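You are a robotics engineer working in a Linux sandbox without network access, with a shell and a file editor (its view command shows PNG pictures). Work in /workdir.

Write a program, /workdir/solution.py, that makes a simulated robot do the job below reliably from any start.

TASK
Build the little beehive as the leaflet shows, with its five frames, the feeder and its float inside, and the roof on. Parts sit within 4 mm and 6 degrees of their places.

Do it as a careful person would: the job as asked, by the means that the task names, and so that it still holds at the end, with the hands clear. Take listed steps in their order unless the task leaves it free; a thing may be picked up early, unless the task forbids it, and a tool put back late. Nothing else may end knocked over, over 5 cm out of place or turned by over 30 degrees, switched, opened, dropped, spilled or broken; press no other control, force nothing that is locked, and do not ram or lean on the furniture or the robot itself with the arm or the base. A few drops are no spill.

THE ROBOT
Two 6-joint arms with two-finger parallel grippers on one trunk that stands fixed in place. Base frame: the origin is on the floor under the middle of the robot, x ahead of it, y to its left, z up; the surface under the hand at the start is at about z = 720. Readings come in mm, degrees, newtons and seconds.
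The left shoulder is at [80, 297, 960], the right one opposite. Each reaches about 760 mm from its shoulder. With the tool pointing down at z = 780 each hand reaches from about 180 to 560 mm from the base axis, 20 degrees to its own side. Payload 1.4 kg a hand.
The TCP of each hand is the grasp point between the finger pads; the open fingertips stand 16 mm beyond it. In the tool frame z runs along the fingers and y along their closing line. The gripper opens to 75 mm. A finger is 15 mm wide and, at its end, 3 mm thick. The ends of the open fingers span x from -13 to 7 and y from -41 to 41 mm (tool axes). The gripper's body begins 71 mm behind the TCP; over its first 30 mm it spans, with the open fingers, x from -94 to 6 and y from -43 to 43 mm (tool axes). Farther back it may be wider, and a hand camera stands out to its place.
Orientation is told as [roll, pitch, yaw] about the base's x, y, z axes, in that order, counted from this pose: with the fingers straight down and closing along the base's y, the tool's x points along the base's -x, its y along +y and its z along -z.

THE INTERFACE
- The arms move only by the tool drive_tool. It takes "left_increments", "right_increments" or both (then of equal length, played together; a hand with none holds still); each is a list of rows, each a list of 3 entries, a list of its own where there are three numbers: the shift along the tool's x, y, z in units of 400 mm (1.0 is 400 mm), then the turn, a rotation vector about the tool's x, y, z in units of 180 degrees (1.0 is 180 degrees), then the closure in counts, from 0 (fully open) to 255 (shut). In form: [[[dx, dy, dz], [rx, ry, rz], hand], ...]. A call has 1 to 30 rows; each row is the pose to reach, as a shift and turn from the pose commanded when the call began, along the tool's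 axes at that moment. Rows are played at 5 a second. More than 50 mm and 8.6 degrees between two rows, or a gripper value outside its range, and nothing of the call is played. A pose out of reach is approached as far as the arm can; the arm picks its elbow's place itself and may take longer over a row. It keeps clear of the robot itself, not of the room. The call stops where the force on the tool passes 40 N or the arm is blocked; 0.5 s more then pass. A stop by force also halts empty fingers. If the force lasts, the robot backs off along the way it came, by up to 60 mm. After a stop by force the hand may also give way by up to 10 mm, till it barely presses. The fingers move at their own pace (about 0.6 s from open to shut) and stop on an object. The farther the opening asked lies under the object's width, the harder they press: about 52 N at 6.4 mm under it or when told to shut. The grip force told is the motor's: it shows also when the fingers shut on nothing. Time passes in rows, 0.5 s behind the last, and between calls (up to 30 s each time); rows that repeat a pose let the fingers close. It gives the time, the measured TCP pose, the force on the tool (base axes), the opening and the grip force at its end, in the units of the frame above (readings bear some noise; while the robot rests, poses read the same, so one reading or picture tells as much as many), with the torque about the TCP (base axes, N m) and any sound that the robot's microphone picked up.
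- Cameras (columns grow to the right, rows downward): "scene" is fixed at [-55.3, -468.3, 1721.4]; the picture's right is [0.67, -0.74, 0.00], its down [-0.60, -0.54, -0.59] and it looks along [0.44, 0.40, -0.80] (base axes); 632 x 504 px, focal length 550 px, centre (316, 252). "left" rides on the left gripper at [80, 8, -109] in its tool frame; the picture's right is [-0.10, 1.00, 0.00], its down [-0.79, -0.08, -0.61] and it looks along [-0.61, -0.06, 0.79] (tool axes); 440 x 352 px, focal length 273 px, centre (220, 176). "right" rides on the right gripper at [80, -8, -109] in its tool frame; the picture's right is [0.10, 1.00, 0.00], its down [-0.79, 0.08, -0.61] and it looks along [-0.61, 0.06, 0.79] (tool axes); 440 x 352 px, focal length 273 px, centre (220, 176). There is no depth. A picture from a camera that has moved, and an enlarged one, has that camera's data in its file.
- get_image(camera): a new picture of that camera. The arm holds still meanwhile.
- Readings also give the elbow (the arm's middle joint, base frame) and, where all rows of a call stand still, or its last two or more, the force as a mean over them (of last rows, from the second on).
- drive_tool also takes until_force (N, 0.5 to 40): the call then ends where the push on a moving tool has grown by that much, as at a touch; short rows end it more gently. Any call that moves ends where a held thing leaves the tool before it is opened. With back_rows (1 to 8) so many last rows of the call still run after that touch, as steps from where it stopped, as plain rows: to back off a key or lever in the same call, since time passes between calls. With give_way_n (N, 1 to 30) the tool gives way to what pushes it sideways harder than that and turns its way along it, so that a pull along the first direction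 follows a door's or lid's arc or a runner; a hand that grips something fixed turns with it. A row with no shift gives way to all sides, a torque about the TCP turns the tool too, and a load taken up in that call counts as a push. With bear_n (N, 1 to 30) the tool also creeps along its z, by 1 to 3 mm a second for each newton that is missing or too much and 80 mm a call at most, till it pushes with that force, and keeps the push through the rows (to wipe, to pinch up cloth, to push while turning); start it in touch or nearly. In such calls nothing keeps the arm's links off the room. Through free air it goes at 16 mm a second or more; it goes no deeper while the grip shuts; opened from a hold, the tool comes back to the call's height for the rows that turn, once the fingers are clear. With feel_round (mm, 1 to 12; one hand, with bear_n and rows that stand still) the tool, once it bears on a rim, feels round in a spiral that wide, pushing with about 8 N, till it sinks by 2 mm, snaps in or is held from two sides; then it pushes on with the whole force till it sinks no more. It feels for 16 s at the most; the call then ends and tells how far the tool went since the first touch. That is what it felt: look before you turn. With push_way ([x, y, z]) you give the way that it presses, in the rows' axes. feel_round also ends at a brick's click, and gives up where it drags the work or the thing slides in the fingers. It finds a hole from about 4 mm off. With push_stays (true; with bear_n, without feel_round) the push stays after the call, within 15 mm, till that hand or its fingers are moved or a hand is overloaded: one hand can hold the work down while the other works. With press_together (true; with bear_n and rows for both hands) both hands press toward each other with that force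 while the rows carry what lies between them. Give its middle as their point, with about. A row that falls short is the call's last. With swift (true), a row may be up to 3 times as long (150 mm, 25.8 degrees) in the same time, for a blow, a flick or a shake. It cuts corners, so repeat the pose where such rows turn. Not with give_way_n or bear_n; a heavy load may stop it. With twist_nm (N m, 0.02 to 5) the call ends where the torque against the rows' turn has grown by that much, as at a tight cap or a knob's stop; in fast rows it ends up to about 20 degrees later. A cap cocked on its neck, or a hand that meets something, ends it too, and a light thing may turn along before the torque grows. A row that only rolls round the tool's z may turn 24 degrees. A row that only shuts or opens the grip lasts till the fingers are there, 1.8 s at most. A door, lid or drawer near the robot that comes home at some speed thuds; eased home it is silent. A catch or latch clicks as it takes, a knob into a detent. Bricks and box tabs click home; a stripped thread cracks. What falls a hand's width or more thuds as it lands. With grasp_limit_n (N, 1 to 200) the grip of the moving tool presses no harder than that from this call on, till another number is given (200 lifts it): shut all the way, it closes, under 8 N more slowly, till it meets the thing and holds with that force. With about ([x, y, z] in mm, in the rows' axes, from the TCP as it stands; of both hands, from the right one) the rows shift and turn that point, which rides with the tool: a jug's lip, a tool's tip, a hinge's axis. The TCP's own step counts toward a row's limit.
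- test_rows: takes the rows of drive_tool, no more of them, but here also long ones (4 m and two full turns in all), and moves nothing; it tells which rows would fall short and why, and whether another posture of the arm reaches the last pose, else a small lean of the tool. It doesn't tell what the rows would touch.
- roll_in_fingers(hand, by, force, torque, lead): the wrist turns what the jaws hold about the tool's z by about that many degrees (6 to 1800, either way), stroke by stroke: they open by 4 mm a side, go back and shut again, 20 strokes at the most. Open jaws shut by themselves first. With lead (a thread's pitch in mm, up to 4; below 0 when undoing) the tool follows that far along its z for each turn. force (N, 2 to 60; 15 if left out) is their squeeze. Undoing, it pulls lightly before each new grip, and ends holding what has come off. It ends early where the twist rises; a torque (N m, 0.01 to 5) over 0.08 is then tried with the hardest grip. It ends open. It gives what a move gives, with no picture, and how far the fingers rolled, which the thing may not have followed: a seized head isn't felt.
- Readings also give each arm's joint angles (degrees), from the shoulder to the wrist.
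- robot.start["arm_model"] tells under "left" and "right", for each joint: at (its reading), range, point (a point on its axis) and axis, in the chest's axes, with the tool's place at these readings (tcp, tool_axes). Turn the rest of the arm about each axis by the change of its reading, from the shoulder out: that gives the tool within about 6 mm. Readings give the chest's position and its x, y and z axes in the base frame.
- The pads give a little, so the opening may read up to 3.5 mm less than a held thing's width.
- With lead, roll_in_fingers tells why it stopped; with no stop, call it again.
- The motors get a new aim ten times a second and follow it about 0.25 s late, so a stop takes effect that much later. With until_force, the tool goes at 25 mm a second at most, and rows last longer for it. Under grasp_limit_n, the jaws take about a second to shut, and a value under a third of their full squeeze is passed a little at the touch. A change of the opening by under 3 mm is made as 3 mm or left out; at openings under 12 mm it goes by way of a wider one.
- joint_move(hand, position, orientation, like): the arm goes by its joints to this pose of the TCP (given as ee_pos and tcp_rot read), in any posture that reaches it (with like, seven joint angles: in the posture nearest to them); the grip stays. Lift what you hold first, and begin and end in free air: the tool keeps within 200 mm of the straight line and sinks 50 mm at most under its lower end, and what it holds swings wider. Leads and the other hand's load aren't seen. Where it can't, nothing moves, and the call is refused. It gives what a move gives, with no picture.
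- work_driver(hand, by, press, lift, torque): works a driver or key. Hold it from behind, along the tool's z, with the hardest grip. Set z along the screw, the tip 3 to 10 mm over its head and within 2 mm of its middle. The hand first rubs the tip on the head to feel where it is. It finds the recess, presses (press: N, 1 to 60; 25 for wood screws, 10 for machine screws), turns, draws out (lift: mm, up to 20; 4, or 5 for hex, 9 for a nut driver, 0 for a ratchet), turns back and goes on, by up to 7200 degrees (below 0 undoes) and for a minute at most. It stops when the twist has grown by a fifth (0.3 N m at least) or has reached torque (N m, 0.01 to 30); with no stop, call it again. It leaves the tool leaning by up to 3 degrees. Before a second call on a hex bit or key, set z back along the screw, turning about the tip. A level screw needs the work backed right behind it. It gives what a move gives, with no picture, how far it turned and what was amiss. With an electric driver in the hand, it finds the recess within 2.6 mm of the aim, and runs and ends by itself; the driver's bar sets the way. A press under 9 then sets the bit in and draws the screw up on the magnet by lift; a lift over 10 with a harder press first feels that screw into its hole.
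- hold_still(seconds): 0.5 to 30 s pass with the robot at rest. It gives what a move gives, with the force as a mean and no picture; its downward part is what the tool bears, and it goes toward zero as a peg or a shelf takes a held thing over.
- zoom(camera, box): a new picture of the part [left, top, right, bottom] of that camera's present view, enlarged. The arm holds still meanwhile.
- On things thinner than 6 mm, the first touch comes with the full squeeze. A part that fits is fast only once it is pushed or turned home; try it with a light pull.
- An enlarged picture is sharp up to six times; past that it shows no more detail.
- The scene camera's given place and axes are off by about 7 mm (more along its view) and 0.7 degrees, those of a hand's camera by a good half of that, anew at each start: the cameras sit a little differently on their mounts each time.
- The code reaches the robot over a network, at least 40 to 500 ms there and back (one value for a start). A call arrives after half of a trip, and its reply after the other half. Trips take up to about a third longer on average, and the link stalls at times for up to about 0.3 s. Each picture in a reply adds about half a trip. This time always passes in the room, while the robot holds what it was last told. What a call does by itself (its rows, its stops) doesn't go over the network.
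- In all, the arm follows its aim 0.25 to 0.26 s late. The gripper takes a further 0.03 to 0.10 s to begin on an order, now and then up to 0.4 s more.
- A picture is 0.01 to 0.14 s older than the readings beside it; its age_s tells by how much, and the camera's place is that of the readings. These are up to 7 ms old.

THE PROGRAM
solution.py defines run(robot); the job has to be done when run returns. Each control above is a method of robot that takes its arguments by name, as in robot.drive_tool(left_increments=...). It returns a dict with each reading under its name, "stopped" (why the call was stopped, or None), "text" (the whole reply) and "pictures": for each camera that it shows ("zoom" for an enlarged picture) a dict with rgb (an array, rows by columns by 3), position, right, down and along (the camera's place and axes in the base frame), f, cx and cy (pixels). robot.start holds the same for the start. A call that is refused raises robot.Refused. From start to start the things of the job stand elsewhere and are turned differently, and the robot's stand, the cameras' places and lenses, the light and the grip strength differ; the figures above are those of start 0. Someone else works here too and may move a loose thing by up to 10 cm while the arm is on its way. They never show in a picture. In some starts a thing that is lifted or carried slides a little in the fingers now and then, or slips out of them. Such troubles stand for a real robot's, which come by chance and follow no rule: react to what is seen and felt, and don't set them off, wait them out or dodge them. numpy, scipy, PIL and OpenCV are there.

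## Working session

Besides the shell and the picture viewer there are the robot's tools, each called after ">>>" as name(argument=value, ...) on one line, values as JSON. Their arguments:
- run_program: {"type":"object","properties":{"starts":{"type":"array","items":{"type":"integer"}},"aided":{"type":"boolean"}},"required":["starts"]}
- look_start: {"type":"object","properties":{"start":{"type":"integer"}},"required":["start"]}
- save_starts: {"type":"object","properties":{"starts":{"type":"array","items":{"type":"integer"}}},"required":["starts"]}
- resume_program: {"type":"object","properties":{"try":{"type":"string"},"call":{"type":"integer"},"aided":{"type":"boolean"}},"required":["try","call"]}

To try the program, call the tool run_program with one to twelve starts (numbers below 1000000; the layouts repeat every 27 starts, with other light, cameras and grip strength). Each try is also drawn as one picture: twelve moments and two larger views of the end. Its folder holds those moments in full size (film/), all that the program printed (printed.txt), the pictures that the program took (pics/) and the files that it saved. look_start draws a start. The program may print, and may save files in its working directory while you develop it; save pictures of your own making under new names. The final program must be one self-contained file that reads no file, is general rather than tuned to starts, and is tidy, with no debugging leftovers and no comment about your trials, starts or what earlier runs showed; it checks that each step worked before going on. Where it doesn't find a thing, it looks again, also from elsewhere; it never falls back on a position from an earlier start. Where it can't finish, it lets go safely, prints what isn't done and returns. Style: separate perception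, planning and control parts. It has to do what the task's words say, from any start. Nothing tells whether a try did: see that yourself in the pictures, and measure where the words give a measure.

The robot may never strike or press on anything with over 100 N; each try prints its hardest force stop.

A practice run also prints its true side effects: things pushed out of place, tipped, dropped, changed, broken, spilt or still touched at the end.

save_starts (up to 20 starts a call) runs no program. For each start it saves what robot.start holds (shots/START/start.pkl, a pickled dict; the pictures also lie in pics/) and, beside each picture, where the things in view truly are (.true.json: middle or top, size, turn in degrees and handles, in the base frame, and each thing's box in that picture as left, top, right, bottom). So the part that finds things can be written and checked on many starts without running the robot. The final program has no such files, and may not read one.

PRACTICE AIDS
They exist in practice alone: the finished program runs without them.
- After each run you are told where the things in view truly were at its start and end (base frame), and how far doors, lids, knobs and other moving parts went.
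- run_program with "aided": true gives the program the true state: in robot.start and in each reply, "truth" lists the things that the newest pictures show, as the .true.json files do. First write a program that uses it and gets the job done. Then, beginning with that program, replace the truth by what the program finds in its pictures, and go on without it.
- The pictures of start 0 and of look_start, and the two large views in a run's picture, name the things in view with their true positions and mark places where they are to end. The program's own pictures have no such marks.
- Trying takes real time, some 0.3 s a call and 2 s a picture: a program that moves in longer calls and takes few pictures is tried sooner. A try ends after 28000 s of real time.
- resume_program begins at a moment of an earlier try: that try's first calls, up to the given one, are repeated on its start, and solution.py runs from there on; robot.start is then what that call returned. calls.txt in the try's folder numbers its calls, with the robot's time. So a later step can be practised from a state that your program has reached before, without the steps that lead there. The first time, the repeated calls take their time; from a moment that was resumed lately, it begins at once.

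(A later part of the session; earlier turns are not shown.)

```bash
cd /workdir; cat src/mc_build.py
```

```text
from mb_handle import *

# ======================================================================================
# Control 4: the job
# ======================================================================================


class Builder:
    def __init__(self, robot):
        self.belief = Belief(robot.start)
        self.eyes = Eyes(robot, self.belief)
        self.hands = {side: Hand(robot, self.belief, side) for side in SIDES}
        self.scout = Scout(self.belief, self.eyes, self.hands)
        self.handler = Handler(self.belief, self.eyes, self.scout)
        self.things, self.floor = self.belief.things, self.belief.things["floor"]
        self.placed = {}  # for each part in the hive: its place, the way round that it was set in
        self.homes = {}  # for each part taken: its parent and local pose when it last stood outside the hive
        self.failed = []  # the transfers that came to nothing in this step
        self.shunned = {step.name: [] for step in STEPS}

    # ---- setting a part in

    def target(self, step, pose):
        """Where a pose of the plan (hive axes) truly lies, given how the guides of this step sit in the hive."""
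        if not step.guides:
            return self.floor.pose @ pose
        plans = np.array([self.placed[name] for name in step.guides])
        actual = [inv(self.floor.pose) @ self.things[name].pose @ inv(plan) for name, plan in zip(step.guides, plans)]
        if len(actual) == 1:
            guided = actual[0] @ pose
        else:
            lugs = np.array([[pose[0, 3], plan[1, 3], pose[2, 3]] for plan in plans])
            back, front = (moved(T, lug) - lug for T, lug in zip(actual, lugs))
            skew = np.arctan2(front[0] - back[0], lugs[0, 1] - lugs[1, 1]) / DEG
            guided = shift(*(back + front) * (0.5, 0, 0.5)) @ pose @ turn("z", skew)
        return self.floor.pose @ shift(*np.clip((pose - guided)[:2, 3], -step.leeway, step.leeway)) @ guided

    def offset(self, step):
        """How far (mm, degrees) a part is from its place."""
        thing = self.things[step.name]
        if step.name not in self.placed or thing.lost or self.floor not in thing.line:
            return np.inf, np.inf
        place, middle = self.floor.pose @ self.placed[step.name], shift(*thing.shape.middle)
        if step.name == "cork":
            return gap(place @ middle, thing.pose @ middle)[0], np.arccos(min(thing.pose[2, 2], 1)) / DEG
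        distance, angle = gap(place @ middle, thing.pose @ middle)
        return distance, angle - 4 * (KIND[step.name] == "runner")  # a runner that leans is righted before the frames go in

    def plan(self, step):
        thing = self.things[step.name]
        spins = step.spins
        if self.floor in thing.line:
            spins = np.array([min(spins, key=lambda spin: gap(self.floor.pose @ step.entry @ spin, thing.pose)[1])])
        plan = plan_transfer(self.belief, thing, step.grips, self.floor.pose @ step.entry @ spins, np.zeros(len(spins)), step.stroke, self.failed)
        return plan, plan and spins[plan.target]

    def take(self, thing, plan, stage=None):
        """Has the other hand make way, and takes a thing as planned."""
        way = plan.way[::max(1, len(plan.way) // 8)] + plan.way[-1:]
        keep_off = [part for tool in way for part in arm_shapes(plan.side, tool, 40) + [(thing.shape, tool @ inv(plan.held))]]
        self.handler.clear_for(plan.side, keep_off, stage)
        if self.floor not in thing.line:
            self.homes[thing] = thing.parent, thing.local
        self.failed.append(plan)
        self.handler.take(self.hands[plan.side], thing, plan)
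        if stage is not None and self.handler.watcher is None:
            self.handler.clear_for(plan.side, keep_off, stage)

    def right_block(self, hand):
        """Pushes the top of the leaning block toward the wall with the shut fingertips, so that it drops home."""
        tips = inv(self.floor.pose) @ hand.pose @ shift(0, 0, 16)

        def at(y, z):
            return self.floor.pose @ shift(-tips[0, 3], y - tips[1, 3], z - tips[2, 3]) @ tips @ shift(0, 0, -16)

        hand.grip(0)
        hand.move((at(-115, 62), hand.SLOW))
        hand.learn(0.7)
        hand.move((at(-115, 60), hand.SLOW), (at(-113, 42), hand.SLOW), (at(-99, 42), hand.CREEP), (at(-108, 44), hand.CREEP),
                  (at(-112, 85), hand.SLOW), jolt=0.1)

    def leans(self, step, cameras, in_doubt):
        """Whether pictures show a runner leaning away from its wall, as far as its slot lets it."""
        runner = self.things[step.name]
        upright = inv(runner.parent.pose) @ self.target(step, self.placed[step.name])
        upright[0, 3] = runner.local[0, 3]
        leaning = upright @ turn("x", 5.5 * np.sign(step.place[1, 3] * self.placed[step.name][1, 1]))
        guesses = [(runner.parent, pose, spread(*PLAY["runner"])) for pose in (upright, leaning)[::-1 if in_doubt else 1]]
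        self.eyes.choose([self.eyes.take(camera, surrounds(runner, 35)) for camera in cameras], runner, guesses)
        log("lean", step.name, "%.1f" % gap(upright, runner.local)[1])
        return gap(upright, runner.local)[1] > 2.8

    def right_runner(self, step):
        """Pushes a leaning runner upright with the shut fingertips."""
        runner, cameras = self.things[step.name], (*SIDES, "scene")
        for attempt in range(3):
            if not self.leans(step, cameras, in_doubt=attempt == 0):
                return
            options = [(cost - ease(slack), side, grip) for side, *free in grasps_at_hand(self.belief, runner, BESIDE_RUNNER)
                       for grip, slack, cost in zip(*free)]
            if not options:
                return
            _, side, grip = min(options)
            hand, tool, cameras = self.hands[side], BESIDE_RUNNER.held[grip], (side, "scene")
            self.handler.clear_for(side, ())
            self.handler.reach(hand, runner, tool, BESIDE_RUNNER)
            pushed = self.target(step, self.placed[step.name]) @ shift(0, -np.sign(tool[1, 3]) * RUNNER_GAP, 0) @ tool
            hand.move((pushed, (1.5, 1.5)), (pushed, hand.CREEP), (lifted(runner.pose @ tool, 3), hand.CREEP), (lifted(pushed, HOVER), hand.SLOW))

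    def check_place(self, hand, step, released):
        """Looks whether a part has come to rest in its seat, or where it was let go (hive axes)."""
        thing, play = self.things[step.name], spread(*PLAY[KIND[step.name]])
        parent = self.things[step.guides[0]] if len(step.guides) == 1 and step.name != "roof" else self.floor
        seat = self.target(step, self.placed[step.name])
        seat = seat @ step_within(twist_of(inv(seat) @ self.floor.pose @ released), play)
        self.eyes.loosen(self.floor, 0.1)
        self.handler.refind(hand, thing, [(parent, inv(parent.pose) @ seat, play), (self.floor, released, spread(2, 3))], step.name == "float")
        log("placed", tw(inv(self.floor.pose @ self.placed[step.name]) @ thing.pose))

    def install(self, step):
        thing = self.things[step.name]
        plan, spin = self.plan(step)
        if plan is None:
            self.shunned[step.name].append(self.floor.pose)
            raise NoWay(f"no way to bring the {step.name} to its place")
        for name in self.placed:
            self.belief.loosen(self.things[name], 0.4 * spread(*PLAY[KIND[name]]))
        log("plan", step.name, plan.side, plan.grip)
        hand = self.hands[plan.side]
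        berth = Berth(self.floor, lambda: self.target(step, step.entry) @ spin, step.stroke, step.rims, step.entry is step.place)
        moments = [lifted(berth.entry(), rim) for rim, _ in step.rims[:1]] + [berth.entry()]
        self.take(thing, plan, Stage(self.belief, plan.side, thing, plan.held, moments, step.grips.width))
        self.handler.set_down(hand, berth)
        if KIND[step.name] == "runner":
            self.handler.let_go(hand, self.floor, 11, shift(*-4.5 * np.sign(step.place[1, 3]) * self.floor.pose[:3, 1]))
        else:
            self.handler.let_go(hand, self.floor, 5 if step.name == "entrance block" else 10)
        self.placed[step.name], released = step.place @ spin, thing.local
        if step.name != "entrance block":
            return self.check_place(hand, step, released)
        for _ in range(3):
            self.right_block(hand)
            self.check_place(hand, step, released)
            if not 4 < self.offset(step)[1] < 35:
                return

    # ---- making room

    def set_aside(self, step, path):
        thing, grips = self.things[step.name], ROUGH_GRIPS[step.name]
        spots, costs = spots_aside(self.belief, step, path)
        plan = plan_transfer(self.belief, thing, grips, spots, costs, HOVER, self.failed)
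        if plan is None:
            self.shunned[step.name].append(self.floor.pose)
            raise NoWay(f"no way to set the {step.name} aside")
        log("aside", step.name, plan.side, plan.grip, spots[plan.target][:2, 3])
        self.take(thing, plan)
        self.handler.set_on_bench(self.hands[plan.side], spots[plan.target], grips.opening - grips.width)
        self.failed.pop()

    def slide(self, step, path):
        """Slides the hive along a path to a step's site, with a new grip wherever the arm's reach ends."""
        while len(path) > 1:
            plan = plan_slide(self.belief, path)
            if plan is None:
                self.shunned[step.name].append(path[-1])
                raise NoWay("no way to slide the hive")
            side, handle, grips, grasp, reach = plan
            hand = self.hands[side]
            self.handler.clear_for(side, ())
            self.handler.grasp(hand, handle, inv(handle.pose) @ self.floor.pose @ grasp, grips)
            grasp = inv(self.floor.pose) @ hand.pose
            hand.move(*((T @ grasp, (8, 2.5)) for T in path[1:reach]), jolt=0.1)
            self.handler.stand(self.floor, hand.pose @ inv(grasp), 0.6)
            for name in self.placed:
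                self.belief.loosen(self.things[name], spread(*PLAY[KIND[name]]))
            hand.grip(grips.opening)
            hand.rise(HOVER)
            self.handler.sight(hand, self.floor)
            log("slid", handle.name, tw(inv(path[reach - 1]) @ self.floor.pose))
            path = path[reach - 1:]

    def is_easy(self, step):
        plan = self.plan(step)[0]
        return plan is not None and self.belief.arms[plan.side].slack(np.array(plan.way[-2:])).min() > 6

    def prepare(self, steps):
        """Moves the hive and small parts as needed for the first of these steps and those after it."""
        if steps[0].name in (STEPS[0].name, "crown board") or not self.is_easy(steps[0]):
            path, aside = Sites(self.belief, self.shunned).choose(steps)
            log("site", len(path), np.r_[path[-1][:2, 3], yaw_of(path[-1])], [a.name for a in aside])
            for step in steps:
                if self.things[step.name] in aside:
                    self.set_aside(step, path)
            self.slide(steps[0], path)
            if steps[0].name in ROUGH_GRIPS and not self.is_easy(steps[0]):
                self.set_aside(steps[0], self.floor.pose[None])

    # ---- when something goes wrong

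    def put_back(self, hand):
        """Returns the load to its rack, or to where it lay on the bench."""
        rack, local = self.homes[hand.load]
        if rack is None:
            return self.handler.set_on_bench(hand, local, 14)
        slot, depth = shift(0, local[1, 3], RACK_SEAT) @ turn("z", 180 * (local[0, 0] < 0)), rack.shape.bounds[1, 2] - RACK_SEAT
        self.handler.set_down(hand, Berth(rack, lambda: rack.pose @ slot, depth + 16, [(depth, 1)]))
        self.handler.let_go(hand, rack, 10)

    def find_dropped(self, hand):
        """Looks for the load that has slipped out: in its place or caught above it, back in its rack, or on the bench below."""
        thing, hand.load = hand.load, None
        step, (rack, local) = STEP[thing.name], self.homes[thing]
        self.belief.attach(thing, None)
        hand.rise(20)
        spin = min(step.spins, key=lambda spin: gap(self.floor.pose @ step.place @ spin, thing.pose)[1])
        away = np.linalg.norm((thing.pose - self.floor.pose @ step.place)[:2, 3])
        guesses, dark = [], thing.name == "float" and away < 8
        if away < 130:
            self.placed[step.name] = step.place @ spin
            stops = [step.place] + [lifted(step.entry, rim) for rim, _ in step.rims or [(3, 0)]]
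            guesses += [(self.floor, stop @ spin, spread(3, 3)) for stop in stops]
        if rack is not None:
            guesses += [(rack, local @ shift(0, 0, abs(tilt)) @ turn("y", tilt), spread(3, 3)) for tilt in (0, 6, -6)]
        elif not dark:
            guesses += [(None, on_table(*thing.pose[:2, 3], yaw_of(thing.pose)), self.eyes.NUDGE + self.eyes.LEVEL)]
        self.belief.put(thing, *guesses[0])
        self.handler.refind(hand, thing, guesses, dark)
        log("NOTE refound", thing.name, thing.parent and thing.parent.name, tw(thing.local))

    def recover(self, trouble):
        """Leaves both hands empty and clear, and every part found."""
        for hand in self.hands.values():
            if hand.load is not None and not isinstance(trouble, Dropped):
                try:
                    self.put_back(hand)
                except Dropped:
                    self.find_dropped(hand)
            elif hand.load is not None:
                self.find_dropped(hand)
            elif hand.pose[2, 3] < TABLE + POST_TOP + 20:
                if hand.closure == 255 and hand.opening > 2:
                    hand.grip(hand.opening + 10)
                hand.rise(HOVER)
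                hand.learn(1.0)

    # ---- the steps in their order

    def do(self, step):
        """Sets a part in, again and again if need be, till it is seen to sit in its place."""
        self.failed = []
        for attempt in range(7):
            distance, angle = self.offset(step)
            if distance < (step.within if attempt < 3 else 3.8) and angle < 4.8:
                return
            try:
                if self.floor not in self.things[step.name].line:
                    self.prepare([later for later in STEPS[STEPS.index(step):] if self.floor not in self.things[later.name].line])
                elif distance < 6 and self.plan(step)[0] is None:
                    break
                if step.name == "frame 1":
                    for name in step.guides:
                        self.right_runner(STEP[name])
                self.install(step)
                self.failed.clear()
            except Lost:
                raise
            except Trouble as trouble:
                print(trouble)
                if isinstance(trouble, (Moved, Dropped, Blocked)):
                    del self.failed[-1:]
                self.scout.elbow_room += 20 * isinstance(trouble, Blocked)
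                self.recover(trouble)
        distance, angle = self.offset(step)
        if distance > 6 or angle > 9:
            raise Trouble(f"the {step.name} isn't in its place")
        print(f"the {step.name} stays {distance:.1f} mm and {angle:.1f} degrees from its place")

    def build(self):
        self.scout.survey()
        for step in ORDER:
            self.do(step)

    def leave(self):
        """Leaves both hands empty and clear of the work, as far as that can be done."""
        for side, hand in self.hands.items():
            try:
                if hand.load is not None:
                    self.handler.lay_down(hand)
                hand.rise(HOVER)
                self.scout.park(side)
            except Trouble as trouble:
                print(trouble)


def run(robot):
    builder = Builder(robot)
    try:
        builder.build()
        print("the hive is built")
    except Trouble as trouble:
        print(f"giving up, {trouble}; not done:", ", ".join(step.name for step in STEPS if builder.offset(step)[0] > 4))
    builder.leave()
```

```bash
cd /workdir; cat src/mb_handle.py src/m9_hand.py
```

```text
from ma_scout import *

# ======================================================================================
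# Control 3: handling a part. One hand works while the other one's camera watches.
# ======================================================================================


class Moved(Trouble):
    """A thing isn't where it was when the plan was made."""


class Jammed(Trouble):
    """The load has caught on something."""


class Berth:
    """Where a load is let go. Entry gives that pose as the belief now has it; base is the thing that takes the load.

    Stroke and rims are as in a step. A load that doesn't rest there goes the last of its way by itself.
    """

    def __init__(self, base, entry, stroke, rims=(), rests=True):
        self.base, self.entry, self.stroke, self.rims, self.rests = base, entry, stroke, rims, rests

    def above(self, height):
        return self.entry() @ shift(0, 0, height)

    def heights(self, thing):
        """How far the thing's corners are above where they will be at the entry."""
        return (thing.corners - moved(self.entry(), thing.shape.corners))[:, 2]


def surrounds(thing, margin):
    return np.concatenate([thing.corners + offset for offset in ((margin, margin, 0), (-margin, -margin, 0), (margin, -margin, -margin), (-margin, margin, 0))])


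class Handler:
    def __init__(self, belief, eyes, scout):
        self.belief, self.eyes, self.scout = belief, eyes, scout
        self.watcher = None

    # ---- looking

    def pictures(self, hand, thing, thorough=False):
        """Pictures of a thing from the working hand and from aside."""
        cameras = [self.watcher] * bool(self.watcher) + ["scene"] * (thorough or thing.name in SMALL or not self.watcher)
        return [self.eyes.take(hand.side)] + [self.eyes.take(camera, surrounds(thing, 35)) for camera in cameras]

    def look(self, hand, berth, unrest=0.0, thorough=False):
        """Looks at the load and its berth, each of which may have moved by this share of a slip or a nudge."""
        shaky = [thing for thing in (hand.load, berth.base) if thing is not None and thing.name not in RACKS]
        for thing in shaky:
            self.eyes.loosen(thing, unrest)
        return self.eyes.explain(self.pictures(hand, hand.load, thorough), shaky)

    def seek(self, hand, root, picture):
        """Finds a thing that has been moved on the bench."""
        log("NOTE seek", root.name)
        self.belief.lose(root)
        if not self.eyes.find(picture, root):
            self.watcher = None
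            hand.rise(120)
            self.scout.locate([root])

    def shows_or_seek(self, hand, root, picture):
        """Seeks a loose thing that is missing in a picture; tells whether the picture says anything of it."""
        fit = self.eyes.explain([picture], [root])
        if fit.denies(self.belief.family(root)):
            self.seek(hand, root, picture)
        return fit.seen(self.belief.family(root))[1] >= 10

    def sight(self, hand, thing):
        """Makes sure that a thing is still where it was, by the other cameras if it is hidden from the hand's own."""
        root, before, tool, other = thing.line[-1], thing.pose, hand.pose, other_side(hand.side)
        if root.name in RACKS:
            self.eyes.look(hand.side)
            return
        self.eyes.loosen(root, 0.25)
        if not (self.shows_or_seek(hand, root, self.eyes.take(hand.side))
                or self.shows_or_seek(hand, root, self.eyes.take("scene", surrounds(root, 110)))):
            log("NOTE hidden", root.name)
            if self.scout.turn_to(other, root.middle, 380, 35):
                self.shows_or_seek(hand, root, self.eyes.take(other))
            self.clear_for(hand.side, ())
        if (np.array(gap(before, thing.pose)) > (15, 8)).any():
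            raise Moved(f"the {root.name} has been moved")
        if gap(tool, hand.pose)[0] > 15:
            raise Trouble(f"the {root.name} didn't show where the {hand.side} hand was to take it")

    # ---- sharing the room

    def clear_for(self, side, keep_off, stage=None):
        """Gets the other hand out of the way of these shapes, to watch the stage if there is one."""
        other, self.watcher = other_side(side), None
        for last_try in (False, True):
            try:
                if stage is None:
                    self.scout.park(other)
                elif self.scout.watch(other, stage, keep_off):
                    self.watcher = other
                return
            except NoWay:
                if last_try:
                    raise
                self.scout.park(side)

    def travel(self, hand, goal):
        """Goes by a clear way; the other hand leaves if it is what bars the way."""
        try:
            hand.travel(goal)
        except NoWay:
            self.clear_for(hand.side, ())
            hand.travel(goal)

    # ---- taking

    def reach(self, hand, thing, tool, grips):
        """Brings the open fingers around a thing; the tool's pose is given in the thing's axes."""
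        hand.grip(grips.opening)
        self.travel(hand, grips.back(thing.pose @ tool, HOVER))
        self.sight(hand, thing)
        hand.move((grips.back(thing.pose @ tool, 25), hand.SLOW))
        hand.learn(0.6)
        for _ in range(3):
            goal = thing.pose @ tool
            hand.move((grips.back(goal, 7), hand.SLOW), (goal, hand.CREEP))
            off = np.array(gap(hand.pose, goal))
            if (off < (7, 4)).all():
                hand.learn(0.5)
            self.eyes.look(hand.side)
            off = np.array(gap(hand.pose, thing.pose @ tool))
            log("reach", thing.name, tw(inv(thing.pose @ tool) @ hand.pose))
            if (off < (1.7, 1.5)).all():
                return
        if (off > (4.5, 4)).any():
            raise Trouble(f"the {hand.side} hand can't get at the {thing.name}")

    def grasp(self, hand, thing, tool, grips):
        self.reach(hand, thing, tool, grips)
        hand.grip(0)
        if not -3.6 < hand.opening - grips.width < 2.5:
            hand.grip(grips.opening)
            raise Trouble(f"the fingers didn't shut on the {thing.name}")

    def take(self, hand, thing, plan):
        """Grips a thing and lifts it clear."""
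        self.grasp(hand, thing, plan.open, plan.grips)
        self.belief.attach(thing, hand.model)
        hand.load, hand.hold = thing, hand.opening
        pads, skew = plan.held @ shift(0, 0, 10), gap(plan.open, plan.held)[1]
        self.belief.loosen(thing, spread(np.array([0.7, 1.5, 0.7]) + skew / 8, np.array([1, 0.7, 1]) + skew / 4), pads)
        self.belief.observe(thing, hand.model, inv(plan.held), spread((np.inf, 0.3, np.inf), (0.4, np.inf, 0.3)), pads)
        low, high = plan.grips.back(hand.pose, 10), plan.grips.back(hand.pose, HOVER)
        hand.move((low, hand.CREEP), (plan.sidestep @ low, hand.SLOW), (plan.sidestep @ high, hand.SLOW), jolt=0.1)
        self.eyes.look(hand.side, [thing])
        log("in hand", hand.opening, tw(inv(plan.held) @ inv(thing.local)))

    def let_go(self, hand, parent, leeway, aside=np.eye(4)):
        """Opens the fingers by this much and draws them off, stepping aside if one of them has no room to open."""
        thing, hand.load = hand.load, None
        self.belief.attach(thing, parent)
        start = aside @ hand.pose
        hand.grip(hand.hold + leeway, *zip((start, *way_off(start)), (hand.CREEP, hand.CREEP, hand.SLOW)))
        hand.learn(0.8)

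    # ---- setting down

    def align(self, hand, berth, height, tolerance):
        """Brings the load straight above its entry, always coming from above so that the joints' friction acts alike."""
        thing = hand.load
        foot = thing.shape.corners[::2] if thing.shape.bounds[1, 2] > 100 else thing.shape.corners
        for share in (0.6, 0.45, 0.35, 0.35, 0.35):
            if not hand.lower(lifted(berth.entry(), height) @ inv(thing.local)):
                raise Jammed(f"the {thing.name} has caught on something")
            hand.learn(share)
            self.look(hand, berth)
            goal = lifted(berth.entry(), height)
            off = moved(thing.pose, foot) - moved(goal, foot)
            log("align", tw(inv(goal) @ thing.pose), "%.2f" % self.belief.doubt(thing, berth.base))
            if np.abs(off[:, :2] @ goal[:2, :2]).max() < tolerance and np.abs(off[:, 2]).max() < 2.2:
                return

    def pass_rim(self, hand, berth, rim, tolerance):
        """Gets the load past a narrow opening: straight if it will go, else by feeling round."""
        thing = hand.load
        for feel in (False, True, True):
            self.align(hand, berth, rim + 3, tolerance)
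            hand.move((lifted(berth.entry(), max(rim - 7, -0.5)) @ inv(thing.local), hand.CREEP), jolt=0.1)
            self.look(hand, berth, 0.1)
            log("pushed", tw(inv(berth.entry()) @ thing.pose))
            if feel and berth.heights(thing).max() >= rim - 2.8:
                hand.bear(5, feel=3)
                self.look(hand, berth, 0.1)
                log("felt", tw(inv(berth.entry()) @ thing.pose))
            if berth.heights(thing).max() < rim - 2.8:
                return
        raise Jammed(f"the {thing.name} won't go in")

    def seat(self, hand, berth):
        """Sets the load down on its seat, pressing only if it doesn't get there by itself."""
        thing = hand.load
        if berth.heights(thing).min() > 12:
            self.align(hand, berth, 4, 1.0)
        hand.move((lifted(berth.entry(), -1.5) @ inv(thing.local), hand.CREEP), jolt=0.1)
        for force in (5, 9, 14, 0):
            self.look(hand, berth, 0.1)
            log("down", tw(inv(berth.entry()) @ thing.pose))
            if berth.heights(thing).mean() < 2:
                return
            if force:
                hand.bear(force, feel=3 if force > 5 else None)
        raise Jammed(f"the {thing.name} won't go home")

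    def hover(self, hand, berth):
        """Holds the load still above its entry and makes sure of where both are."""
        thing = hand.load
        for _ in range(3):
            tools = np.array([berth.above(berth.stroke), berth.entry()]) @ inv(thing.local)
            if hand.model.slack(tools).min() < 0:
                raise NoWay(f"the {hand.side} hand can't reach the {thing.name}'s place as it holds it")
            self.travel(hand, tools[0])
            hand.move((tools[0] @ thing.local @ shift(0, 0, -4) @ inv(thing.local), hand.CREEP))
            hand.learn(0.6)
            fit = self.look(hand, berth, 0.25, thorough=True)
            if berth.base is not None and berth.base.name not in RACKS and fit.denies(self.belief.family(berth.base)):
                self.seek(hand, berth.base, fit.pictures[0])
            if gap(thing.pose, berth.above(berth.stroke))[0] < 20:
                return
        raise Trouble(f"the {thing.name}'s place keeps moving")

    def set_down(self, hand, berth):
        """Brings the load to where it can be let go."""
        thing = hand.load
        for last_try in (False, False, True):
            self.hover(hand, berth)
            try:
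                for rim, tolerance in berth.rims:
                    self.pass_rim(hand, berth, rim, tolerance)
                if berth.rests:
                    self.seat(hand, berth)
                elif not berth.rims:
                    self.align(hand, berth, 0, 0.8)
                return
            except (Jammed, Blocked) as trouble:
                hand.rise(berth.stroke - berth.heights(thing).mean())
                if isinstance(trouble, Blocked):
                    self.clear_for(hand.side, ())
                if last_try:
                    raise
                print(trouble)

    def stand(self, thing, pose, doubt):
        """The thing stands on the bench at about this pose."""
        self.belief.put(thing, None, on_table(*pose[:2, 3], yaw_of(pose)), doubt * self.eyes.NUDGE + self.eyes.LEVEL)

    def set_on_bench(self, hand, spot, leeway):
        thing = hand.load
        self.travel(hand, lifted(spot, HOVER) @ inv(thing.local))
        self.eyes.look(hand.side, [thing])
        hand.move((lifted(spot, 6) @ inv(thing.local), hand.SLOW))
        hand.learn(0.7)
        hand.move((lifted(spot, 6) @ inv(thing.local), hand.SLOW), (lifted(spot, -2) @ inv(thing.local), hand.CREEP), jolt=0.1)
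        self.let_go(hand, None, leeway)
        self.stand(thing, thing.pose, 0.4)
        self.sight(hand, thing)

    def lay_down(self, hand):
        """Lowers the load onto whatever is under it, and lets it go."""
        hand.move((lifted(hand.pose, TABLE - 3 - hand.load.corners[:, 2].min()), hand.SLOW), until_force=8)
        self.let_go(hand, None, 14)

    # ---- finding a part that has left the fingers

    def refind(self, hand, thing, guesses, dark=False):
        """Finds a part at one of these guesses, looking from elsewhere if need be.

        If the first guess lies in the dark, it will do that a look from above shows the part at none of the others.
        """
        near = guesses[0][1] if guesses[0][0] is None else guesses[0][0].pose @ guesses[0][1]
        middle = moved(near, thing.shape.middle)
        for elevation, aside in ((None, 0), (80, 0), (55, 60), (55, -60)):
            if elevation is not None:
                self.belief.put(thing, *guesses[0])
                self.clear_for(hand.side, ())
                hand.grip(75)
                self.scout.turn_to(hand.side, middle, 300, elevation, bearing_from(hand.side, middle) + aside)
            shows, nowhere_else = self.eyes.choose(self.pictures(hand, thing, thorough=True), thing, guesses)
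            if shows:
                return
            if dark and nowhere_else and elevation is not None:
                return self.belief.put(thing, *guesses[0])
        self.belief.lose(thing)
        if thing.name not in LOOSE:
            raise Lost(f"can't find the {thing.name}")
        self.scout.locate([thing])
from m8_site import *

# ======================================================================================
# Control 1: one arm
# ======================================================================================


class Trouble(Exception):
    """A step didn't go as planned."""


class NoWay(Trouble):
    """An arm can't get where it should."""


class Blocked(NoWay):
    """The robot has kept one arm from coming nearer to the other."""


class Lost(Trouble):
    """A thing doesn't show, wherever it is looked for."""


class Dropped(Trouble):
    """A part has slipped out of the fingers."""


class Hand:
    """Moves one arm by true poses of its tool and keeps the belief up with it."""

    FAST, SLOW, CREEP = (45.0, 8.0), (14.0, 3.0), (3.0, 0.8)

    def __init__(self, robot, belief, side):
        self.robot, self.belief, self.side, self.model = robot, belief, side, belief.arms[side]
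        self.command = self.model.reading
        self.closure, self.load, self.hold = 0, None, 0.0
        self.last_miss = np.zeros(6)

    @property
    def pose(self):
        return self.model.pose

    @property
    def opening(self):
        return self.model.opening

    def space(self):
        return Space(self.belief, self.side, self.opening, self.load, self.load and inv(self.load.local))

    def _play(self, commands, slow, jolt, **options):
        """Plays commanded poses; returns why the robot stopped, if it did."""
        for first in range(0, len(commands), 30):
            chunk = commands[first:first + 30]
            twists = [twist_of(inv(self.command) @ T) for T in chunk]
            rows = [[(t[:3] / 400).tolist(), (t[3:] / np.pi).tolist(), self.closure] for t in twists]
            try:
                reply = self.robot.drive_tool(**{self.side + "_increments": rows}, **options)
            except self.robot.Refused as refusal:
                raise Trouble(f"a move was refused: {refusal}") from refusal
            reading, stopped = tool_reading(reply, self.side), reply["stopped"]
            blocked = "meet the other arm" in reply["text"]
            if not stopped and (blocked or ("bear_n" not in options and gap(reading, chunk[-1])[0] > 22)):
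                stopped = "it fell short"
            passed = [reading] if stopped else chunk[:-1] + [reading]
            self.belief.arm_moved(self.side, passed, reply[self.side + "_grip_width"], slow and not stopped, jolt)
            self.command = reading if stopped else chunk[-1]
            if self.load is not None and self.opening < max(self.hold - 3, self.hold / 2):
                raise Dropped(f"the {self.load.name} has slipped out of the fingers")
            if blocked:
                raise Blocked(f"the other arm is in the {self.side} hand's way")
            if stopped:
                return stopped
        return None

    def _commands(self, legs):
        commands, last = [self.command], self.pose
        for goal, pace in legs:
            for T in between(last, goal, 25, 5):
                commands += between(commands[-1], self.model.command_for(T), *pace)
            last = goal
        return commands[1:]

    def move(self, *legs, jolt=0.0, **options):
        """Goes straight to each of these poses in turn; a leg is a pose and a pace."""
        return self._play(self._commands(legs), True, jolt, **options)

    def lower(self, tool):
        """Comes down to a pose from above, ending at a touch if the way is long; tells whether it got there."""
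        guard = {"until_force": 12} if self.pose[2, 3] - tool[2, 3] > 14 else {}
        stopped = self.move((lifted(tool, 7), self.SLOW), (tool, self.CREEP), **guard)
        return not stopped and self.pose[2, 3] - tool[2, 3] < 10

    def learn(self, share):
        """After a move in free air: counts later rows from nearer to where the arm came to rest, the more so where it sticks."""
        miss = twist_of(inv(self.command) @ self.model.reading)
        stuck = miss * self.last_miss > 0.6 * self.last_miss ** 2
        self.command, self.last_miss = self.command @ step(np.where(stuck, max(share, 0.7), share) * miss), miss

    def grip(self, opening, *legs):
        """Opens or shuts the fingers, and then goes on at once along these legs."""
        before, self.closure = self.closure, int(round(255 * (1 - np.clip(opening, 0, 75) / 75)))
        if legs:
            self._play([self.command] * 2 + self._commands(legs), True, 0.1)
        elif self.closure != before:
            self._play([self.command] * 3, True, 0.05)

    def bear(self, force, feel=None):
        """Creeps straight down till it pushes with this force; with feel (mm) it seeks an opening that far around."""
        options, before = {} if feel is None else {"feel_round": feel}, self.model.reading[:3, 3]
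        way = self.command[:3, :3].T @ (self.model.command_for(lifted(self.pose, -30))[:3, 3] - before)
        command = self.command.copy()
        if not self._play([self.command] * (1 if feel else 5), True, 0.1, bear_n=force, push_way=(way / np.linalg.norm(way)).tolist(), **options):
            command[:3, 3] = self.model.reading[:3, 3] - [0, 0, force / 2]
            self.command = command

    def rise(self, height):
        """Goes straight up, as far as the arm reaches."""
        self.move((highest(self.model, self.pose, self.pose[2, 3] + height), self.SLOW), jolt=0.1)

    def travel(self, goal):
        way = self.space().route(self.pose, goal, persistent=True)
        if way is None:
            raise NoWay(f"no clear way for the {self.side} hand")
        rows, last = [], self.command
        commands = [self.model.command_for(T) for T in way]
        for command, following in zip(commands, commands[1:] + [None]):
            if following is None or (np.array(gap(last, following)) > self.FAST).any():
                rows += between(last, command, *self.FAST)
                last = command
        stopped = self._play(rows, False, 0.0)
        if stopped:
            raise Trouble(f"the {self.side} hand didn't get where it was sent: {stopped}")
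        self.learn(0.4)
```

```bash
cd /workdir; cat src/m7_steps.py; cat dev/lab.py
```

```text
from m6_plan import *

# ======================================================================================
# Planning 2: the leaflet's steps, and which hand takes a part how
# ======================================================================================


class Grips:
    """Ways to hold a thing, as tool poses in its axes, each with a cost in degrees of slack.

    With a skew the open hand comes in rolled and turned by that much, and the thing yields as the fingers shut.
    With slant the hand comes and leaves along its fingers, else from straight above.
    """

    def __init__(self, width, opening, spots, offsets=(0,), yaws=(0, 180), leans=(-20, -10, 0, 8, 16, 24, 32, 40),
                 rolls=(0,), turns=(0,), slant=False):
        self.width, self.opening, self.shut, self.slant = width, opening, width - 1.4, slant
        ways = list(itertools.product(spots, offsets, yaws, leans, itertools.product(rolls, turns)))
        tips = DOWN @ shift(0, 0, -16)
        self.held = np.array([spot @ shift(offset) @ turn("z", yaw) @ turn("y", -lean) @ tips for spot, offset, yaw, lean, _ in ways])
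        self.open = np.array([spot @ shift(offset) @ turn("z", yaw + skew[1]) @ turn("x", skew[0]) @ turn("y", -lean) @ tips
                              for spot, offset, yaw, lean, skew in ways])
        self.costs = np.array([0.06 * abs(offset) + 0.05 * abs(lean) + 0.4 * abs(skew[0]) + 0.2 * abs(skew[1]) for _, offset, _, lean, skew in ways])

    def back(self, tool, distance):
        return tool @ shift(0, 0, -distance) if self.slant else lifted(tool, distance)


class Step:
    """A part, its place in the hive's axes, and its way in.

    The part comes down from stroke above its entry, where it is let go. Rims are the heights above the entry
    at which it meets a narrow opening, each with how exactly it must stand there; guides are the parts that make up
    that opening, and leeway (along the hive's x and y) is how much of their offset the part can make up for.
    A part that ends farther from its place than within is set in again.
    """

    def __init__(self, name, grips, place, stroke, rims, guides=(), leeway=(0, 0), entry=None, spins=(0, 180), within=3.3):
        self.name, self.grips, self.place, self.stroke, self.rims = name, grips, place, stroke, rims
        self.guides, self.leeway = guides, np.array(leeway)
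        self.entry, self.spins, self.within = place if entry is None else entry, turn("z", spins), within

    def fitting(self):
        """For each spin and grip: whether the hand has room in the hive as built so far."""
        built = [(SHAPES["floor"], np.eye(4))] + [(SHAPES[KIND[step.name]], step.place) for step in STEPS[:STEPS.index(self)]]
        hand = hand_points(self.grips.shut)
        return np.array([[clearance(moved(self.entry @ spin @ tool, hand), built, 2) > -0.8 for tool in self.grips.held] for spin in self.spins])


def leaflet():
    across, back = turn("z", 90), turn("z", 180)
    end_wall = Grips(10, 28, [shift(0, 0, 95)], (0, -20, 20))
    long_wall = Grips(10, 28, [shift(0, 0, 96)], (0, -25, 25, -50, 50))
    steps = [Step(f"end wall {k + 1}", end_wall, shift(x, 0, FLOOR_TOP) @ across, 125, [(WALL_HEIGHT, 1)])
             for k, x in enumerate((END_WALL_X, -END_WALL_X))]
    steps += [Step("back wall", long_wall, shift(0, LONG_WALL_Y, FLOOR_TOP), 125, [(WALL_HEIGHT, 1)], spins=[0], within=2.0),
              Step("front wall", long_wall, shift(0, -LONG_WALL_Y, FLOOR_TOP) @ back, 125, [(WALL_HEIGHT, 1)], spins=[0], within=2.0)]
    # There is no room for a finger between block and wall, so the block goes in leaning and rights itself.
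    steps += [Step("entrance block", Grips(12, 32, [shift(0, 0, 21)], (0, -15, 15), leans=range(-32, 33, 8)), shift(0, -88.4, FLOOR_TOP),
                   25, [(6, 0.6)], entry=shift(0, -87.2, 26.8) @ turn("x", 26))]
    # A finger has hardly room between runner and wall, so the runner is let go just above its seat.
    runner, drop = Grips(3.8, 20, [shift(0, 0, 24)], (0, -30, 30), leans=(-16, -8, 0, 8, 16, 24, 32)), 2.5
    for k, (wall, y) in enumerate((("back wall", LONG_WALL_Y - SLOT_Y), ("front wall", SLOT_Y - LONG_WALL_Y))):
        place = shift(0, y, FLOOR_TOP + SLOT_BOTTOM)
        steps += [Step(f"runner {k + 1}", runner, place, 45, [(LEDGE_TOP - SLOT_BOTTOM - drop, 1)], [wall], (0.3, 0), lifted(place, drop))]
    hung = FLOOR_TOP + SLOT_BOTTOM + NOTCH_BOTTOM - LUG_BOTTOM
    hanging = {"stroke": 114, "rims": [(FLOOR_TOP + LEDGE_TOP - hung, 2), (10, 1)], "guides": ["runner 1", "runner 2"], "leeway": (0.3, 0)}
    frame = Grips(14, 26, [shift(0, 0, 83)], (0, -15, 15))
    steps += [Step(f"frame {k + 1}", frame, shift(30 * k - 75, 0, hung) @ across, **hanging) for k in range(5)]
    steps += [Step("feeder", Grips(22, 34, [shift(0, 0, 80)], (0, -15, 15)), shift(75, 0, hung) @ across, **hanging)]
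    steps += [Step("float", Grips(12, 32, [shift(0, 0, 6.5)], (0, -20, 20), leans=range(-32, 33, 8)), shift(75, 0, hung + 4.6) @ across,
                   28, [], ["feeder"], (1, 2), shift(75, 0, hung + 90) @ across)]
    battens = [shift(x, 0, 16) @ across for x in (-50, 50)]
    steps += [Step("crown board", Grips(13.6, 34, battens, (0, -20, 20, -40, 40)), shift(0, 0, POST_TOP - 5), 20, [(5, 1)], within=2.2),
              Step("cork", Grips(34, 50, [shift(0, 0, 15.5)], yaws=range(0, 360, 30), leans=range(-24, 33, 8)), shift(0, 0, POST_TOP - 4.2),
                   40, [(10, 1)], ["crown board"], spins=range(0, 360, 90)),
              Step("roof", Grips(18, 38, [shift(0, 0, 54)]), shift(0, 0, 112.5), 52, [(23, 1.5)], ["crown board"])]
    return steps


STEPS = leaflet()
STEP = {step.name: step for step in STEPS}
# What hangs in the hive is checked again before the crown board covers it, and so is the board before the roof does.
ORDER = STEPS[:-3] + STEPS[7:-1] + [STEP["crown board"], STEP["roof"]]
HOVER, LEAST_SLACK = 40.0, 2.0
SWAY = 45.0  # the hand needs room this far along a leaning part's axis, at the same height, to push the part upright

# Where the shut fingertips stand beside a runner's teeth, and the gap that they leave to them.
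BESIDE_RUNNER, RUNNER_GAP = Grips(0, 0, [shift(0, y, 24) for y in (-10, 10)], (0, -30, 30), leans=range(-16, 33, 8)), 4.0

# Grips that need only bring a part to a better spot on the bench.
ROUGH_GRIPS = {
    "entrance block": Grips(12, 38, [shift(0, 0, 16)], (0, -28, 28), leans=range(-30, 31, 15), rolls=(0, -12, 12, -24, 24), turns=(0, -25, 25), slant=True),
    "float": Grips(12, 34, [shift(0, 0, 6.5)], (0, -20, 20, -38, 38), leans=range(-30, 31, 15), rolls=(0, -10, 10, -18, 18), turns=(0, -25, 25), slant=True),
    "cork": Grips(34, 48, [shift(0, 0, 14)], yaws=range(0, 360, 15), leans=range(-32, 41, 8), rolls=(0, -10, 10), slant=True),
    "crown board": Grips(13.6, 30, [shift(x, 0, z) @ turn("z", 90) for x in (-50, 50) for z in (17, 21)], (0, -45, 45), leans=(0, 20, 35),
                         rolls=(0, -13, 13, -26, 26), turns=(0, -15, 15)),
    "roof": Grips(18, 38, [shift(0, 0, z) for z in (55, 59)], leans=(0, 20, 35), rolls=(0, -10, 10, -20, 20), turns=(0, -15, 15)),
}


def slack_over(arm, tools, rise):
    """The slack that an arm has both at these tool poses and so far above them."""
    return np.minimum(arm.slack(tools), arm.slack(lifted(tools, rise)))


def slack_at(arm, entries, grasps, stroke):
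    """The slack that an arm has both at a part's entry and at the start of its stroke."""
    return np.minimum(arm.slack(entries @ grasps), arm.slack(entries @ shift(0, 0, stroke) @ grasps))


def ease(slack):
    """How easy a move is; slack beyond a dozen degrees adds little."""
    return np.minimum(slack, 12 + 0.2 * (slack - 12))


def grasps_at_hand(belief, thing, grips, gone=()):
    """For each hand that reaches the thing as it lies: which of the grips it can take, their slack and their cost."""
    for side, arm in belief.arms.items():
        tools = thing.pose @ grips.open
        slack = np.minimum(arm.slack(tools), arm.slack(grips.back(tools, HOVER)))
        cramped = thing.parent is not None and arm.slack(lifted(tools, thing.shape.bounds[1, 2] + 15)) < LEAST_SLACK
        space = Space(belief, side, grips.opening, ignore=gone).alone()
        ranked = [k for k in np.argsort(grips.costs - ease(slack)) if slack[k] > LEAST_SLACK]
        clear = (k for k in ranked if all(space.room(grips.back(tools[k], distance), 3) > 1.2 for distance in (0, HOVER, HOVER / 2)))
        free = list(itertools.islice(clear, 200))
        if free:
            yield side, np.array(free), slack[free], (grips.costs + 2.0 * cramped)[free]


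class Transfer:
    """A hand, its grip of a part, how it steps aside in lifting, which target it goes to, and the tool's way there."""

    def __init__(self, side, grips, grip, sidestep, target, way):
        self.side, self.grips, self.grip, self.sidestep, self.target, self.way = side, grips, grip, sidestep, target, way
        self.open, self.held = grips.open[grip], grips.held[grip]


def sidestep_for(belief, thing):
    """The least shift that takes a part, raised a little, out from under the platform."""
    skin = moved(lifted(thing.pose, 10), SKIN[thing.shape])
    others = [(other.shape, other.pose) for other in belief.known() if other is not thing]
    for far, bearing in itertools.product((0, 20, 40, 60, 85), (0, 45, -45, 90, -90)):
        offset = far * np.array([np.cos(bearing * DEG), np.sin(bearing * DEG), 0])
        if clearance(skin + offset + [0, 0, 90], TRUNK, 12) > 10 and (not far or clearance(skin + offset, others, 8) > 6):
            return shift(*offset)
    return np.eye(4)


def way_off(tool):
    """How the opened fingers are drawn off a part."""
    back = tool @ shift(0, 0, -10)
    return back, lifted(back, HOVER - 10)


def has_room(belief, side, thing, grips, goal, sway):
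    """Whether the hand fits where it lets a part go, if only just in the hive, and can leave."""
    tight = Space(belief, side, grips.shut, ignore=belief.family(thing)).alone()
    wide = Space(belief, side, grips.opening, ignore=belief.family(thing) + belief.family(belief.things["floor"])).alone()
    return all(tight.room(tool, 3) > -1.3 and all(wide.room(T, 6) > 4 for T in (lifted(tool, 5), *way_off(tool)))
               for tool in [goal] + [shift(*sway) @ goal] * bool(np.abs(sway).max() > 5))


def plan_transfer(belief, thing, grips, targets, target_costs, stroke, failed):
    """The easiest way to bring a thing down onto one of these poses (base frame), unlike the failed ones; or None."""
    options = []
    for side, free, slack, costs in grasps_at_hand(belief, thing, grips):
        for plan in failed:
            costs = costs + [6.0 * (plan.side == side and gap(plan.open, grips.open[grip])[1] < 13) for grip in free]
        both = np.minimum(slack, slack_at(belief.arms[side], targets[:, None], grips.held[free], stroke))
        merit = np.where(both > LEAST_SLACK, ease(both) - costs - target_costs[:, None], -np.inf)
        options += [(merit[target, k], side, free[k], target) for target in range(len(targets))
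                    for k in np.argsort(-merit[target])[:max(3, 200 // len(targets))] if merit[target, k] > -np.inf]
    sidestep = sidestep_for(belief, thing)
    for _, side, grip, target in sorted(options, key=lambda option: -option[0])[:500]:
        start, goal = thing.pose @ grips.open[grip], targets[target] @ grips.held[grip]
        raised, hover = sidestep @ grips.back(start, HOVER), targets[target] @ shift(0, 0, stroke) @ grips.held[grip]
        if belief.arms[side].slack(raised) > 0 and has_room(belief, side, thing, grips, goal, SWAY * targets[target, :2, 2]):
            way = Space(belief, side, grips.width, thing, grips.held[grip]).alone().route(raised, hover)
            if way is not None:
                return Transfer(side, grips, grip, sidestep, target, [start, raised] + way + [goal])
    return None
"harness for experiments: logs calls, saves overlays, checkpoints, records belief operations for offline replay"
from dbg import *
import builtins,time,os,traceback,io
def log(*a):
    with open('log.txt' if LIVE[0] else '/dev/stdout','a') as o: print(ROBOT[0].n,*[' '.join('%.1f'%v for v in x) if isinstance(x,np.ndarray) else x for x in a],file=o)
builtins.log=log;builtins.tw=tw
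from mc_build import *
import mc_build,mb_handle,sys
sys.modules['mb_build']=mc_build
mc_build.print=mb_handle.print=lambda *a:(log('PRINT',*a),LIVE[0] and builtins.print(ROBOT[0].n,*a))
READS=('head pan','joints allow','_mean force','stops so far','joints al','_ee_pos','_tcp_rot','_force:','_ft_torque','_grip_width','_joint','_elbow','time:','chest','truth')
class Logged:
    def __init__(s,robot): s.r=robot;s.n=0;s.start=robot.start;s.Refused=robot.Refused;s.truth=[];s.pics=0
    def __getattr__(s,k):
        f=getattr(s.r,k)
        def g(**a):
            s.n+=1;s.last=r=f(**a)
            if k=='drive_tool':
                s.truth=[];side='left' if 'left_increments' in a else 'right';extra=[l for l in r['text'].split('\n') if not any(w in l[:26] for w in READS) and l!=r['stopped']]
                with open('looks.txt','a') as o: print(s.n,'drive',side,len(a[side+'_increments']),r[side+'_ee_pos'],r[side+'_force'],r[side+'_grip_width'],r['stopped'] or '',extra,file=o)
                if r['stopped'] or extra: log('!!',(r['stopped'] or '')[:110],extra)
            else: s.truth+=r.get('truth') or []
            return r
        return g
ROBOT=[None];DEPTH=[0];LIVE=[True]
class Names(pickle.Pickler):
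    def persistent_id(s,o):
        if isinstance(o,Node): return ('node',o.name)
        if isinstance(o,ArmModel): return ('arm',o.name)
        if isinstance(o,Picture): return ('pic',o.camera.name,cv2.imencode('.png',np.ascontiguousarray(o.rgb),[cv2.IMWRITE_PNG_COMPRESSION,1])[1].tobytes(),o.focal,tuple(o.centre),tuple(o.table_colour))
TRUE={'floor':'hive floor','end wall':'hive end wall','back wall':'hive back wall','front wall':'hive front wall','runner':'notched runner','frame':'comb frame','feeder':'syrup feeder','float':'feeder float','cork':'feed hole cork','roof':'hive roof'}
def true_error(belief,thing,truth):
    "estimated minus true place of the thing's middle in the hive, in the thing's axes"
    F=[u for u in truth if u['name']=='hive floor'];c=[np.array(u['centre']) for u in truth if u['name']==TRUE.get(KIND[thing.name],thing.name)]
    if not F or not c: return None
    fl=belief.things['floor'];T=on_table(*F[0]['centre'][:2],F[0]['yaw'])@shift(0,19.1,0);L=inv(fl.pose)@thing.pose
    e=min((moved(L,thing.shape.middle)-moved(inv(T),p) for p in c),key=np.linalg.norm)
    return e@L[:3,:3] if np.linalg.norm(e)<25 else None
LASTF=[]
def true_place(B,s,truth):
    "true offset of a part from its place, in the hive's axes"
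    F=[u for u in truth if u['name']=='hive floor'];c=[u for u in truth if u['name']==TRUE.get(KIND[s.name],s.name)]
    F=F or LASTF;LASTF[:]=F[:1]
    if not F or not c: return None
    T=on_table(*F[0]['centre'][:2],F[0]['yaw'])@shift(0,19.1,0);m=moved(s.place,(0,0,14) if s.name=='crown board' else SHAPES[KIND[s.name]].middle)
    u=min(c,key=lambda u:np.linalg.norm(moved(inv(T),u['centre'])-m))
    return np.r_[moved(inv(T),u['centre'])-m,(u['yaw']-F[0]['yaw']+45)%90-45,u['tilt']]
def pictures_seen(eyes,sight):
    n=ROBOT[0].n;os.makedirs('ov',exist_ok=True)
    f=sight
    for k,P in enumerate(f.pictures):
        m=n-len(f.pictures)+1+k
        cv2.imwrite(f'ov/{m:04d}.jpg',overlay(f,P,1.5 if P.size[0]<500 else 1.0444)[...,::-1],[cv2.IMWRITE_JPEG_QUALITY,90])
        with open('looks.txt','a') as o: print(m,P.camera.name,round(P.focal),' '.join(f'{t.name}:{q/c:.2f}/{c:.0f}' for t,q,c in zip(f.things,f.found[k],f.count[k]) if c>5),file=o)
def recorded(cls,name):
    f=getattr(cls,name)
    def g(self,*a,**k):
        top=LIVE[0] and ROBOT[0] and not DEPTH[0]
        if top:
            with open('ops.bin','ab') as o: Names(o).dump((ROBOT[0].n,cls.__name__,name,a,k,ROBOT[0].truth if name in('explain','choose') else None))
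        DEPTH[0]+=1
        try: r=f(self,*a,**k)
        finally: DEPTH[0]-=1
        if top and name=='explain' and OVERLAYS[0]: pictures_seen(self,r)
        if top and name=='choose' and OVERLAYS[0]: s=self.belief.snapshot();pictures_seen(self,Fit(self.belief,a[0]));self.belief.restore(s)
        return r
    setattr(cls,name,g)
OVERLAYS=[True]
for n in 'put lose loosen attach observe arm_moved reverse'.split(): recorded(Belief,n)
for n in 'explain find loosen settle_front choose measure_platform'.split(): recorded(Eyes,n)
def blame(b,sp,tool,full=False):
    pts=sp.points(tool);name=lambda f:next((t.name for t in b.things.values() if t.shape is f[0] and np.allclose(t.pose,f[1])),{id(POSTS):'posts',id(BACKDROP):'backdrop',id(TABLE_TOP[0]):'table'}.get(id(f[0]),'arm'))
    r,f=min(((clearance(pts,[f],30),f) for f in sp.fixed+sp.other_arm),key=lambda x:x[0]);k=f[0].distance(moved(inv(f[1]),pts)).argmin()
    return name(f)+('/hand' if k<len(sp.bare_hand) else '/load' if k<len(sp.hand) else '/link')+(' %.1f at %s'%(r,moved(inv(tool),pts[k]).round()) if full else '')
def start_no(): return int(os.getcwd().split('start')[-1].split('_')[0])
def wire(B,r):
    for o in (B.eyes,*B.hands.values()): o.robot=r
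def save(B,name):
    r=ROBOT[0];wire(B,None);pickle.dump((r.n,B),open(f'cp{r.n}.pkl','wb'));wire(B,r);log('==',name,'t=%.0f'%(time.time()-T0[0]))
def folder(run):
    "run: 23 or '23.4' (run.start)"
    a=str(run).split('.');return sorted(glob.glob('/workdir/runs/%03d_start%s'%(int(a[0]),a[1] if a[1:] else '*')))[0]
def checkpoint(run,call):
    n,B=pickle.load(open(folder(run)+'/cp%d.pkl'%call,'rb'))
    for t in B.belief.things.values(): t.shape=PLATFORM if t.name=='platform' else SHAPES[KIND.get(t.name,t.name)]
    return B
def load(robot,path):
    B=checkpoint(*path);r=ROBOT[0]=Logged(robot);r.n=path[1];wire(B,r);T0[0]=time.time()
    return B
T0=[time.time()]
def begin(robot,resume=None):
    if resume: return load(robot,resume)
    B=Builder(Logged(robot));ROBOT[0]=B.eyes.robot;save(B,'start');B.scout.survey()
    L=true_layout(start_no())
    log('survey',' '.join('%s %.0f/%.0f;'%(n,gap(L[n],B.belief.things[n].pose)[0],(yaw_of(inv(L[n])@B.belief.things[n].pose)+(90 if n!='floor' else 180))%(180 if n!='floor' else 360)-(90 if n!='floor' else 180)) for n in L))
    return B
def main(robot,resume=None,until=None):
    B=begin(robot,resume)
    for k,s in enumerate(ORDER):
        again=s in ORDER[:k]
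        if resume and s.name in B.placed and not again: continue
        if not again: save(B,s.name)
        if s.name==until: break
        try: B.do(s)
        except Exception as e:
            log(traceback.format_exc());print(ROBOT[0].n,'FAILED',s.name,repr(e));save(B,'failed')
            for c in ('scene','left','right'): B.eyes.explain([B.eyes.take(c)])
            return
        if not again: log('TRUE',s.name,true_place(B,s,ROBOT[0].truth))
    B.leave()
    print('done')
    return B
```

>>> resume_program(try="034_start91", call=382, aided=true)

```text
start 91: the program crashed; ended at 570 s after 0 calls; force stops 0; side effects: none; picture: runs/035_start91/film.png
truly, at the start (base frame, mm): hive floor middle [520.0, 43.0, 785.0], turned -83.0 degrees; hive end wall middle [525.0, 430.0, 785.0], turned -90.0 degrees; hive end wall middle [525.0, 393.0, 785.0], turned -90.0 degrees; hive front wall middle [525.0, 349.0, 785.0], turned 0.0 degrees; hive back wall middle [525.0, 296.0, 785.0], turned 0.0 degrees; notched runner middle [525.0, 253.0, 743.0], turned 0.0 degrees; notched runner middle [525.0, 220.0, 743.0], turned 0.0 degrees; comb frame middle [555.0, -122.0, 774.0], turned -90.0 degrees; comb frame middle [555.0, -162.0, 774.0], turned -90.0 degrees; comb frame middle [555.0, -202.0, 774.0], turned -90.0 degrees; comb frame middle [555.0, -242.0, 774.0], turned -90.0 degrees; comb frame middle [555.0, -282.0, 774.0], turned -90.0 degrees; syrup feeder middle [555.0, -322.0, 774.0], turned -90.0 degrees; feeder float middle [335.0, -220.0, 726.0], turned -25.0 degrees; entrance block middle [321.0, 324.0, 735.0], turned 87.0 degrees; crown board middle [456.0, 598.0, 734.0], turned 8.0 degrees
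truly, at the end (base frame, mm): hive floor middle [403.0, 27.0, 785.0], turned -170.0 degrees; hive end wall middle [511.0, 26.0, 792.0], turned -170.0 degrees; hive end wall middle [302.0, -12.0, 792.0], turned -170.0 degrees; hive front wall middle [394.0, 77.0, 792.0], turned 10.0 degrees; hive back wall middle [420.0, -59.0, 792.0], turned -170.0 degrees; notched runner middle [395.0, 72.0, 828.0], turned 10.0 degrees; notched runner middle [419.0, -53.0, 828.0], turned 10.0 degrees; comb frame middle [555.0, -122.0, 774.0], turned -90.0 degrees; comb frame middle [555.0, -162.0, 774.0], turned -90.0 degrees; comb frame middle [555.0, -202.0, 774.0], turned -90.0 degrees; comb frame middle [555.0, -242.0, 774.0], turned -90.0 degrees; comb frame middle [555.0, -282.0, 774.0], turned -90.0 degrees; syrup feeder middle [555.0, -322.0, 774.0], turned -90.0 degrees; feeder float middle [335.0, -220.0, 726.0], turned -25.0 degrees; entrance block middle [391.0, 94.0, 750.0], turned 10.0 degrees; crown board middle [456.0, 598.0, 734.0], turned 8.0 degrees
Traceback (most recent call last):
  File "solution.py", line 3, in run
    def run(robot): main(robot)
                    ~~~~^^^^^^^
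  File "/workdir/dev/lab.py", line 98, in main
    B=begin(robot,resume)
  File "/workdir/dev/lab.py", line 93, in begin
    B=Builder(Logged(robot));ROBOT[0]=B.eyes.robot;save(B,'start');B.scout.survey()
  File "/workdir/src/mc_build.py", line 10, in __init__
    self.belief = Belief(robot.start)
                  ~~~~~~^^^^^^^^^^^^^
  File "/workdir/src/m3_belief.py", line 119, in __init__
    self.cameras = {"scene": self.add_node("scene camera", None, None, camera_pose(pictures["scene"]), spread(6, 0.6))}
                                                                                   ~~~~~~~~^^^^^^^^^
KeyError: 'scene'
```

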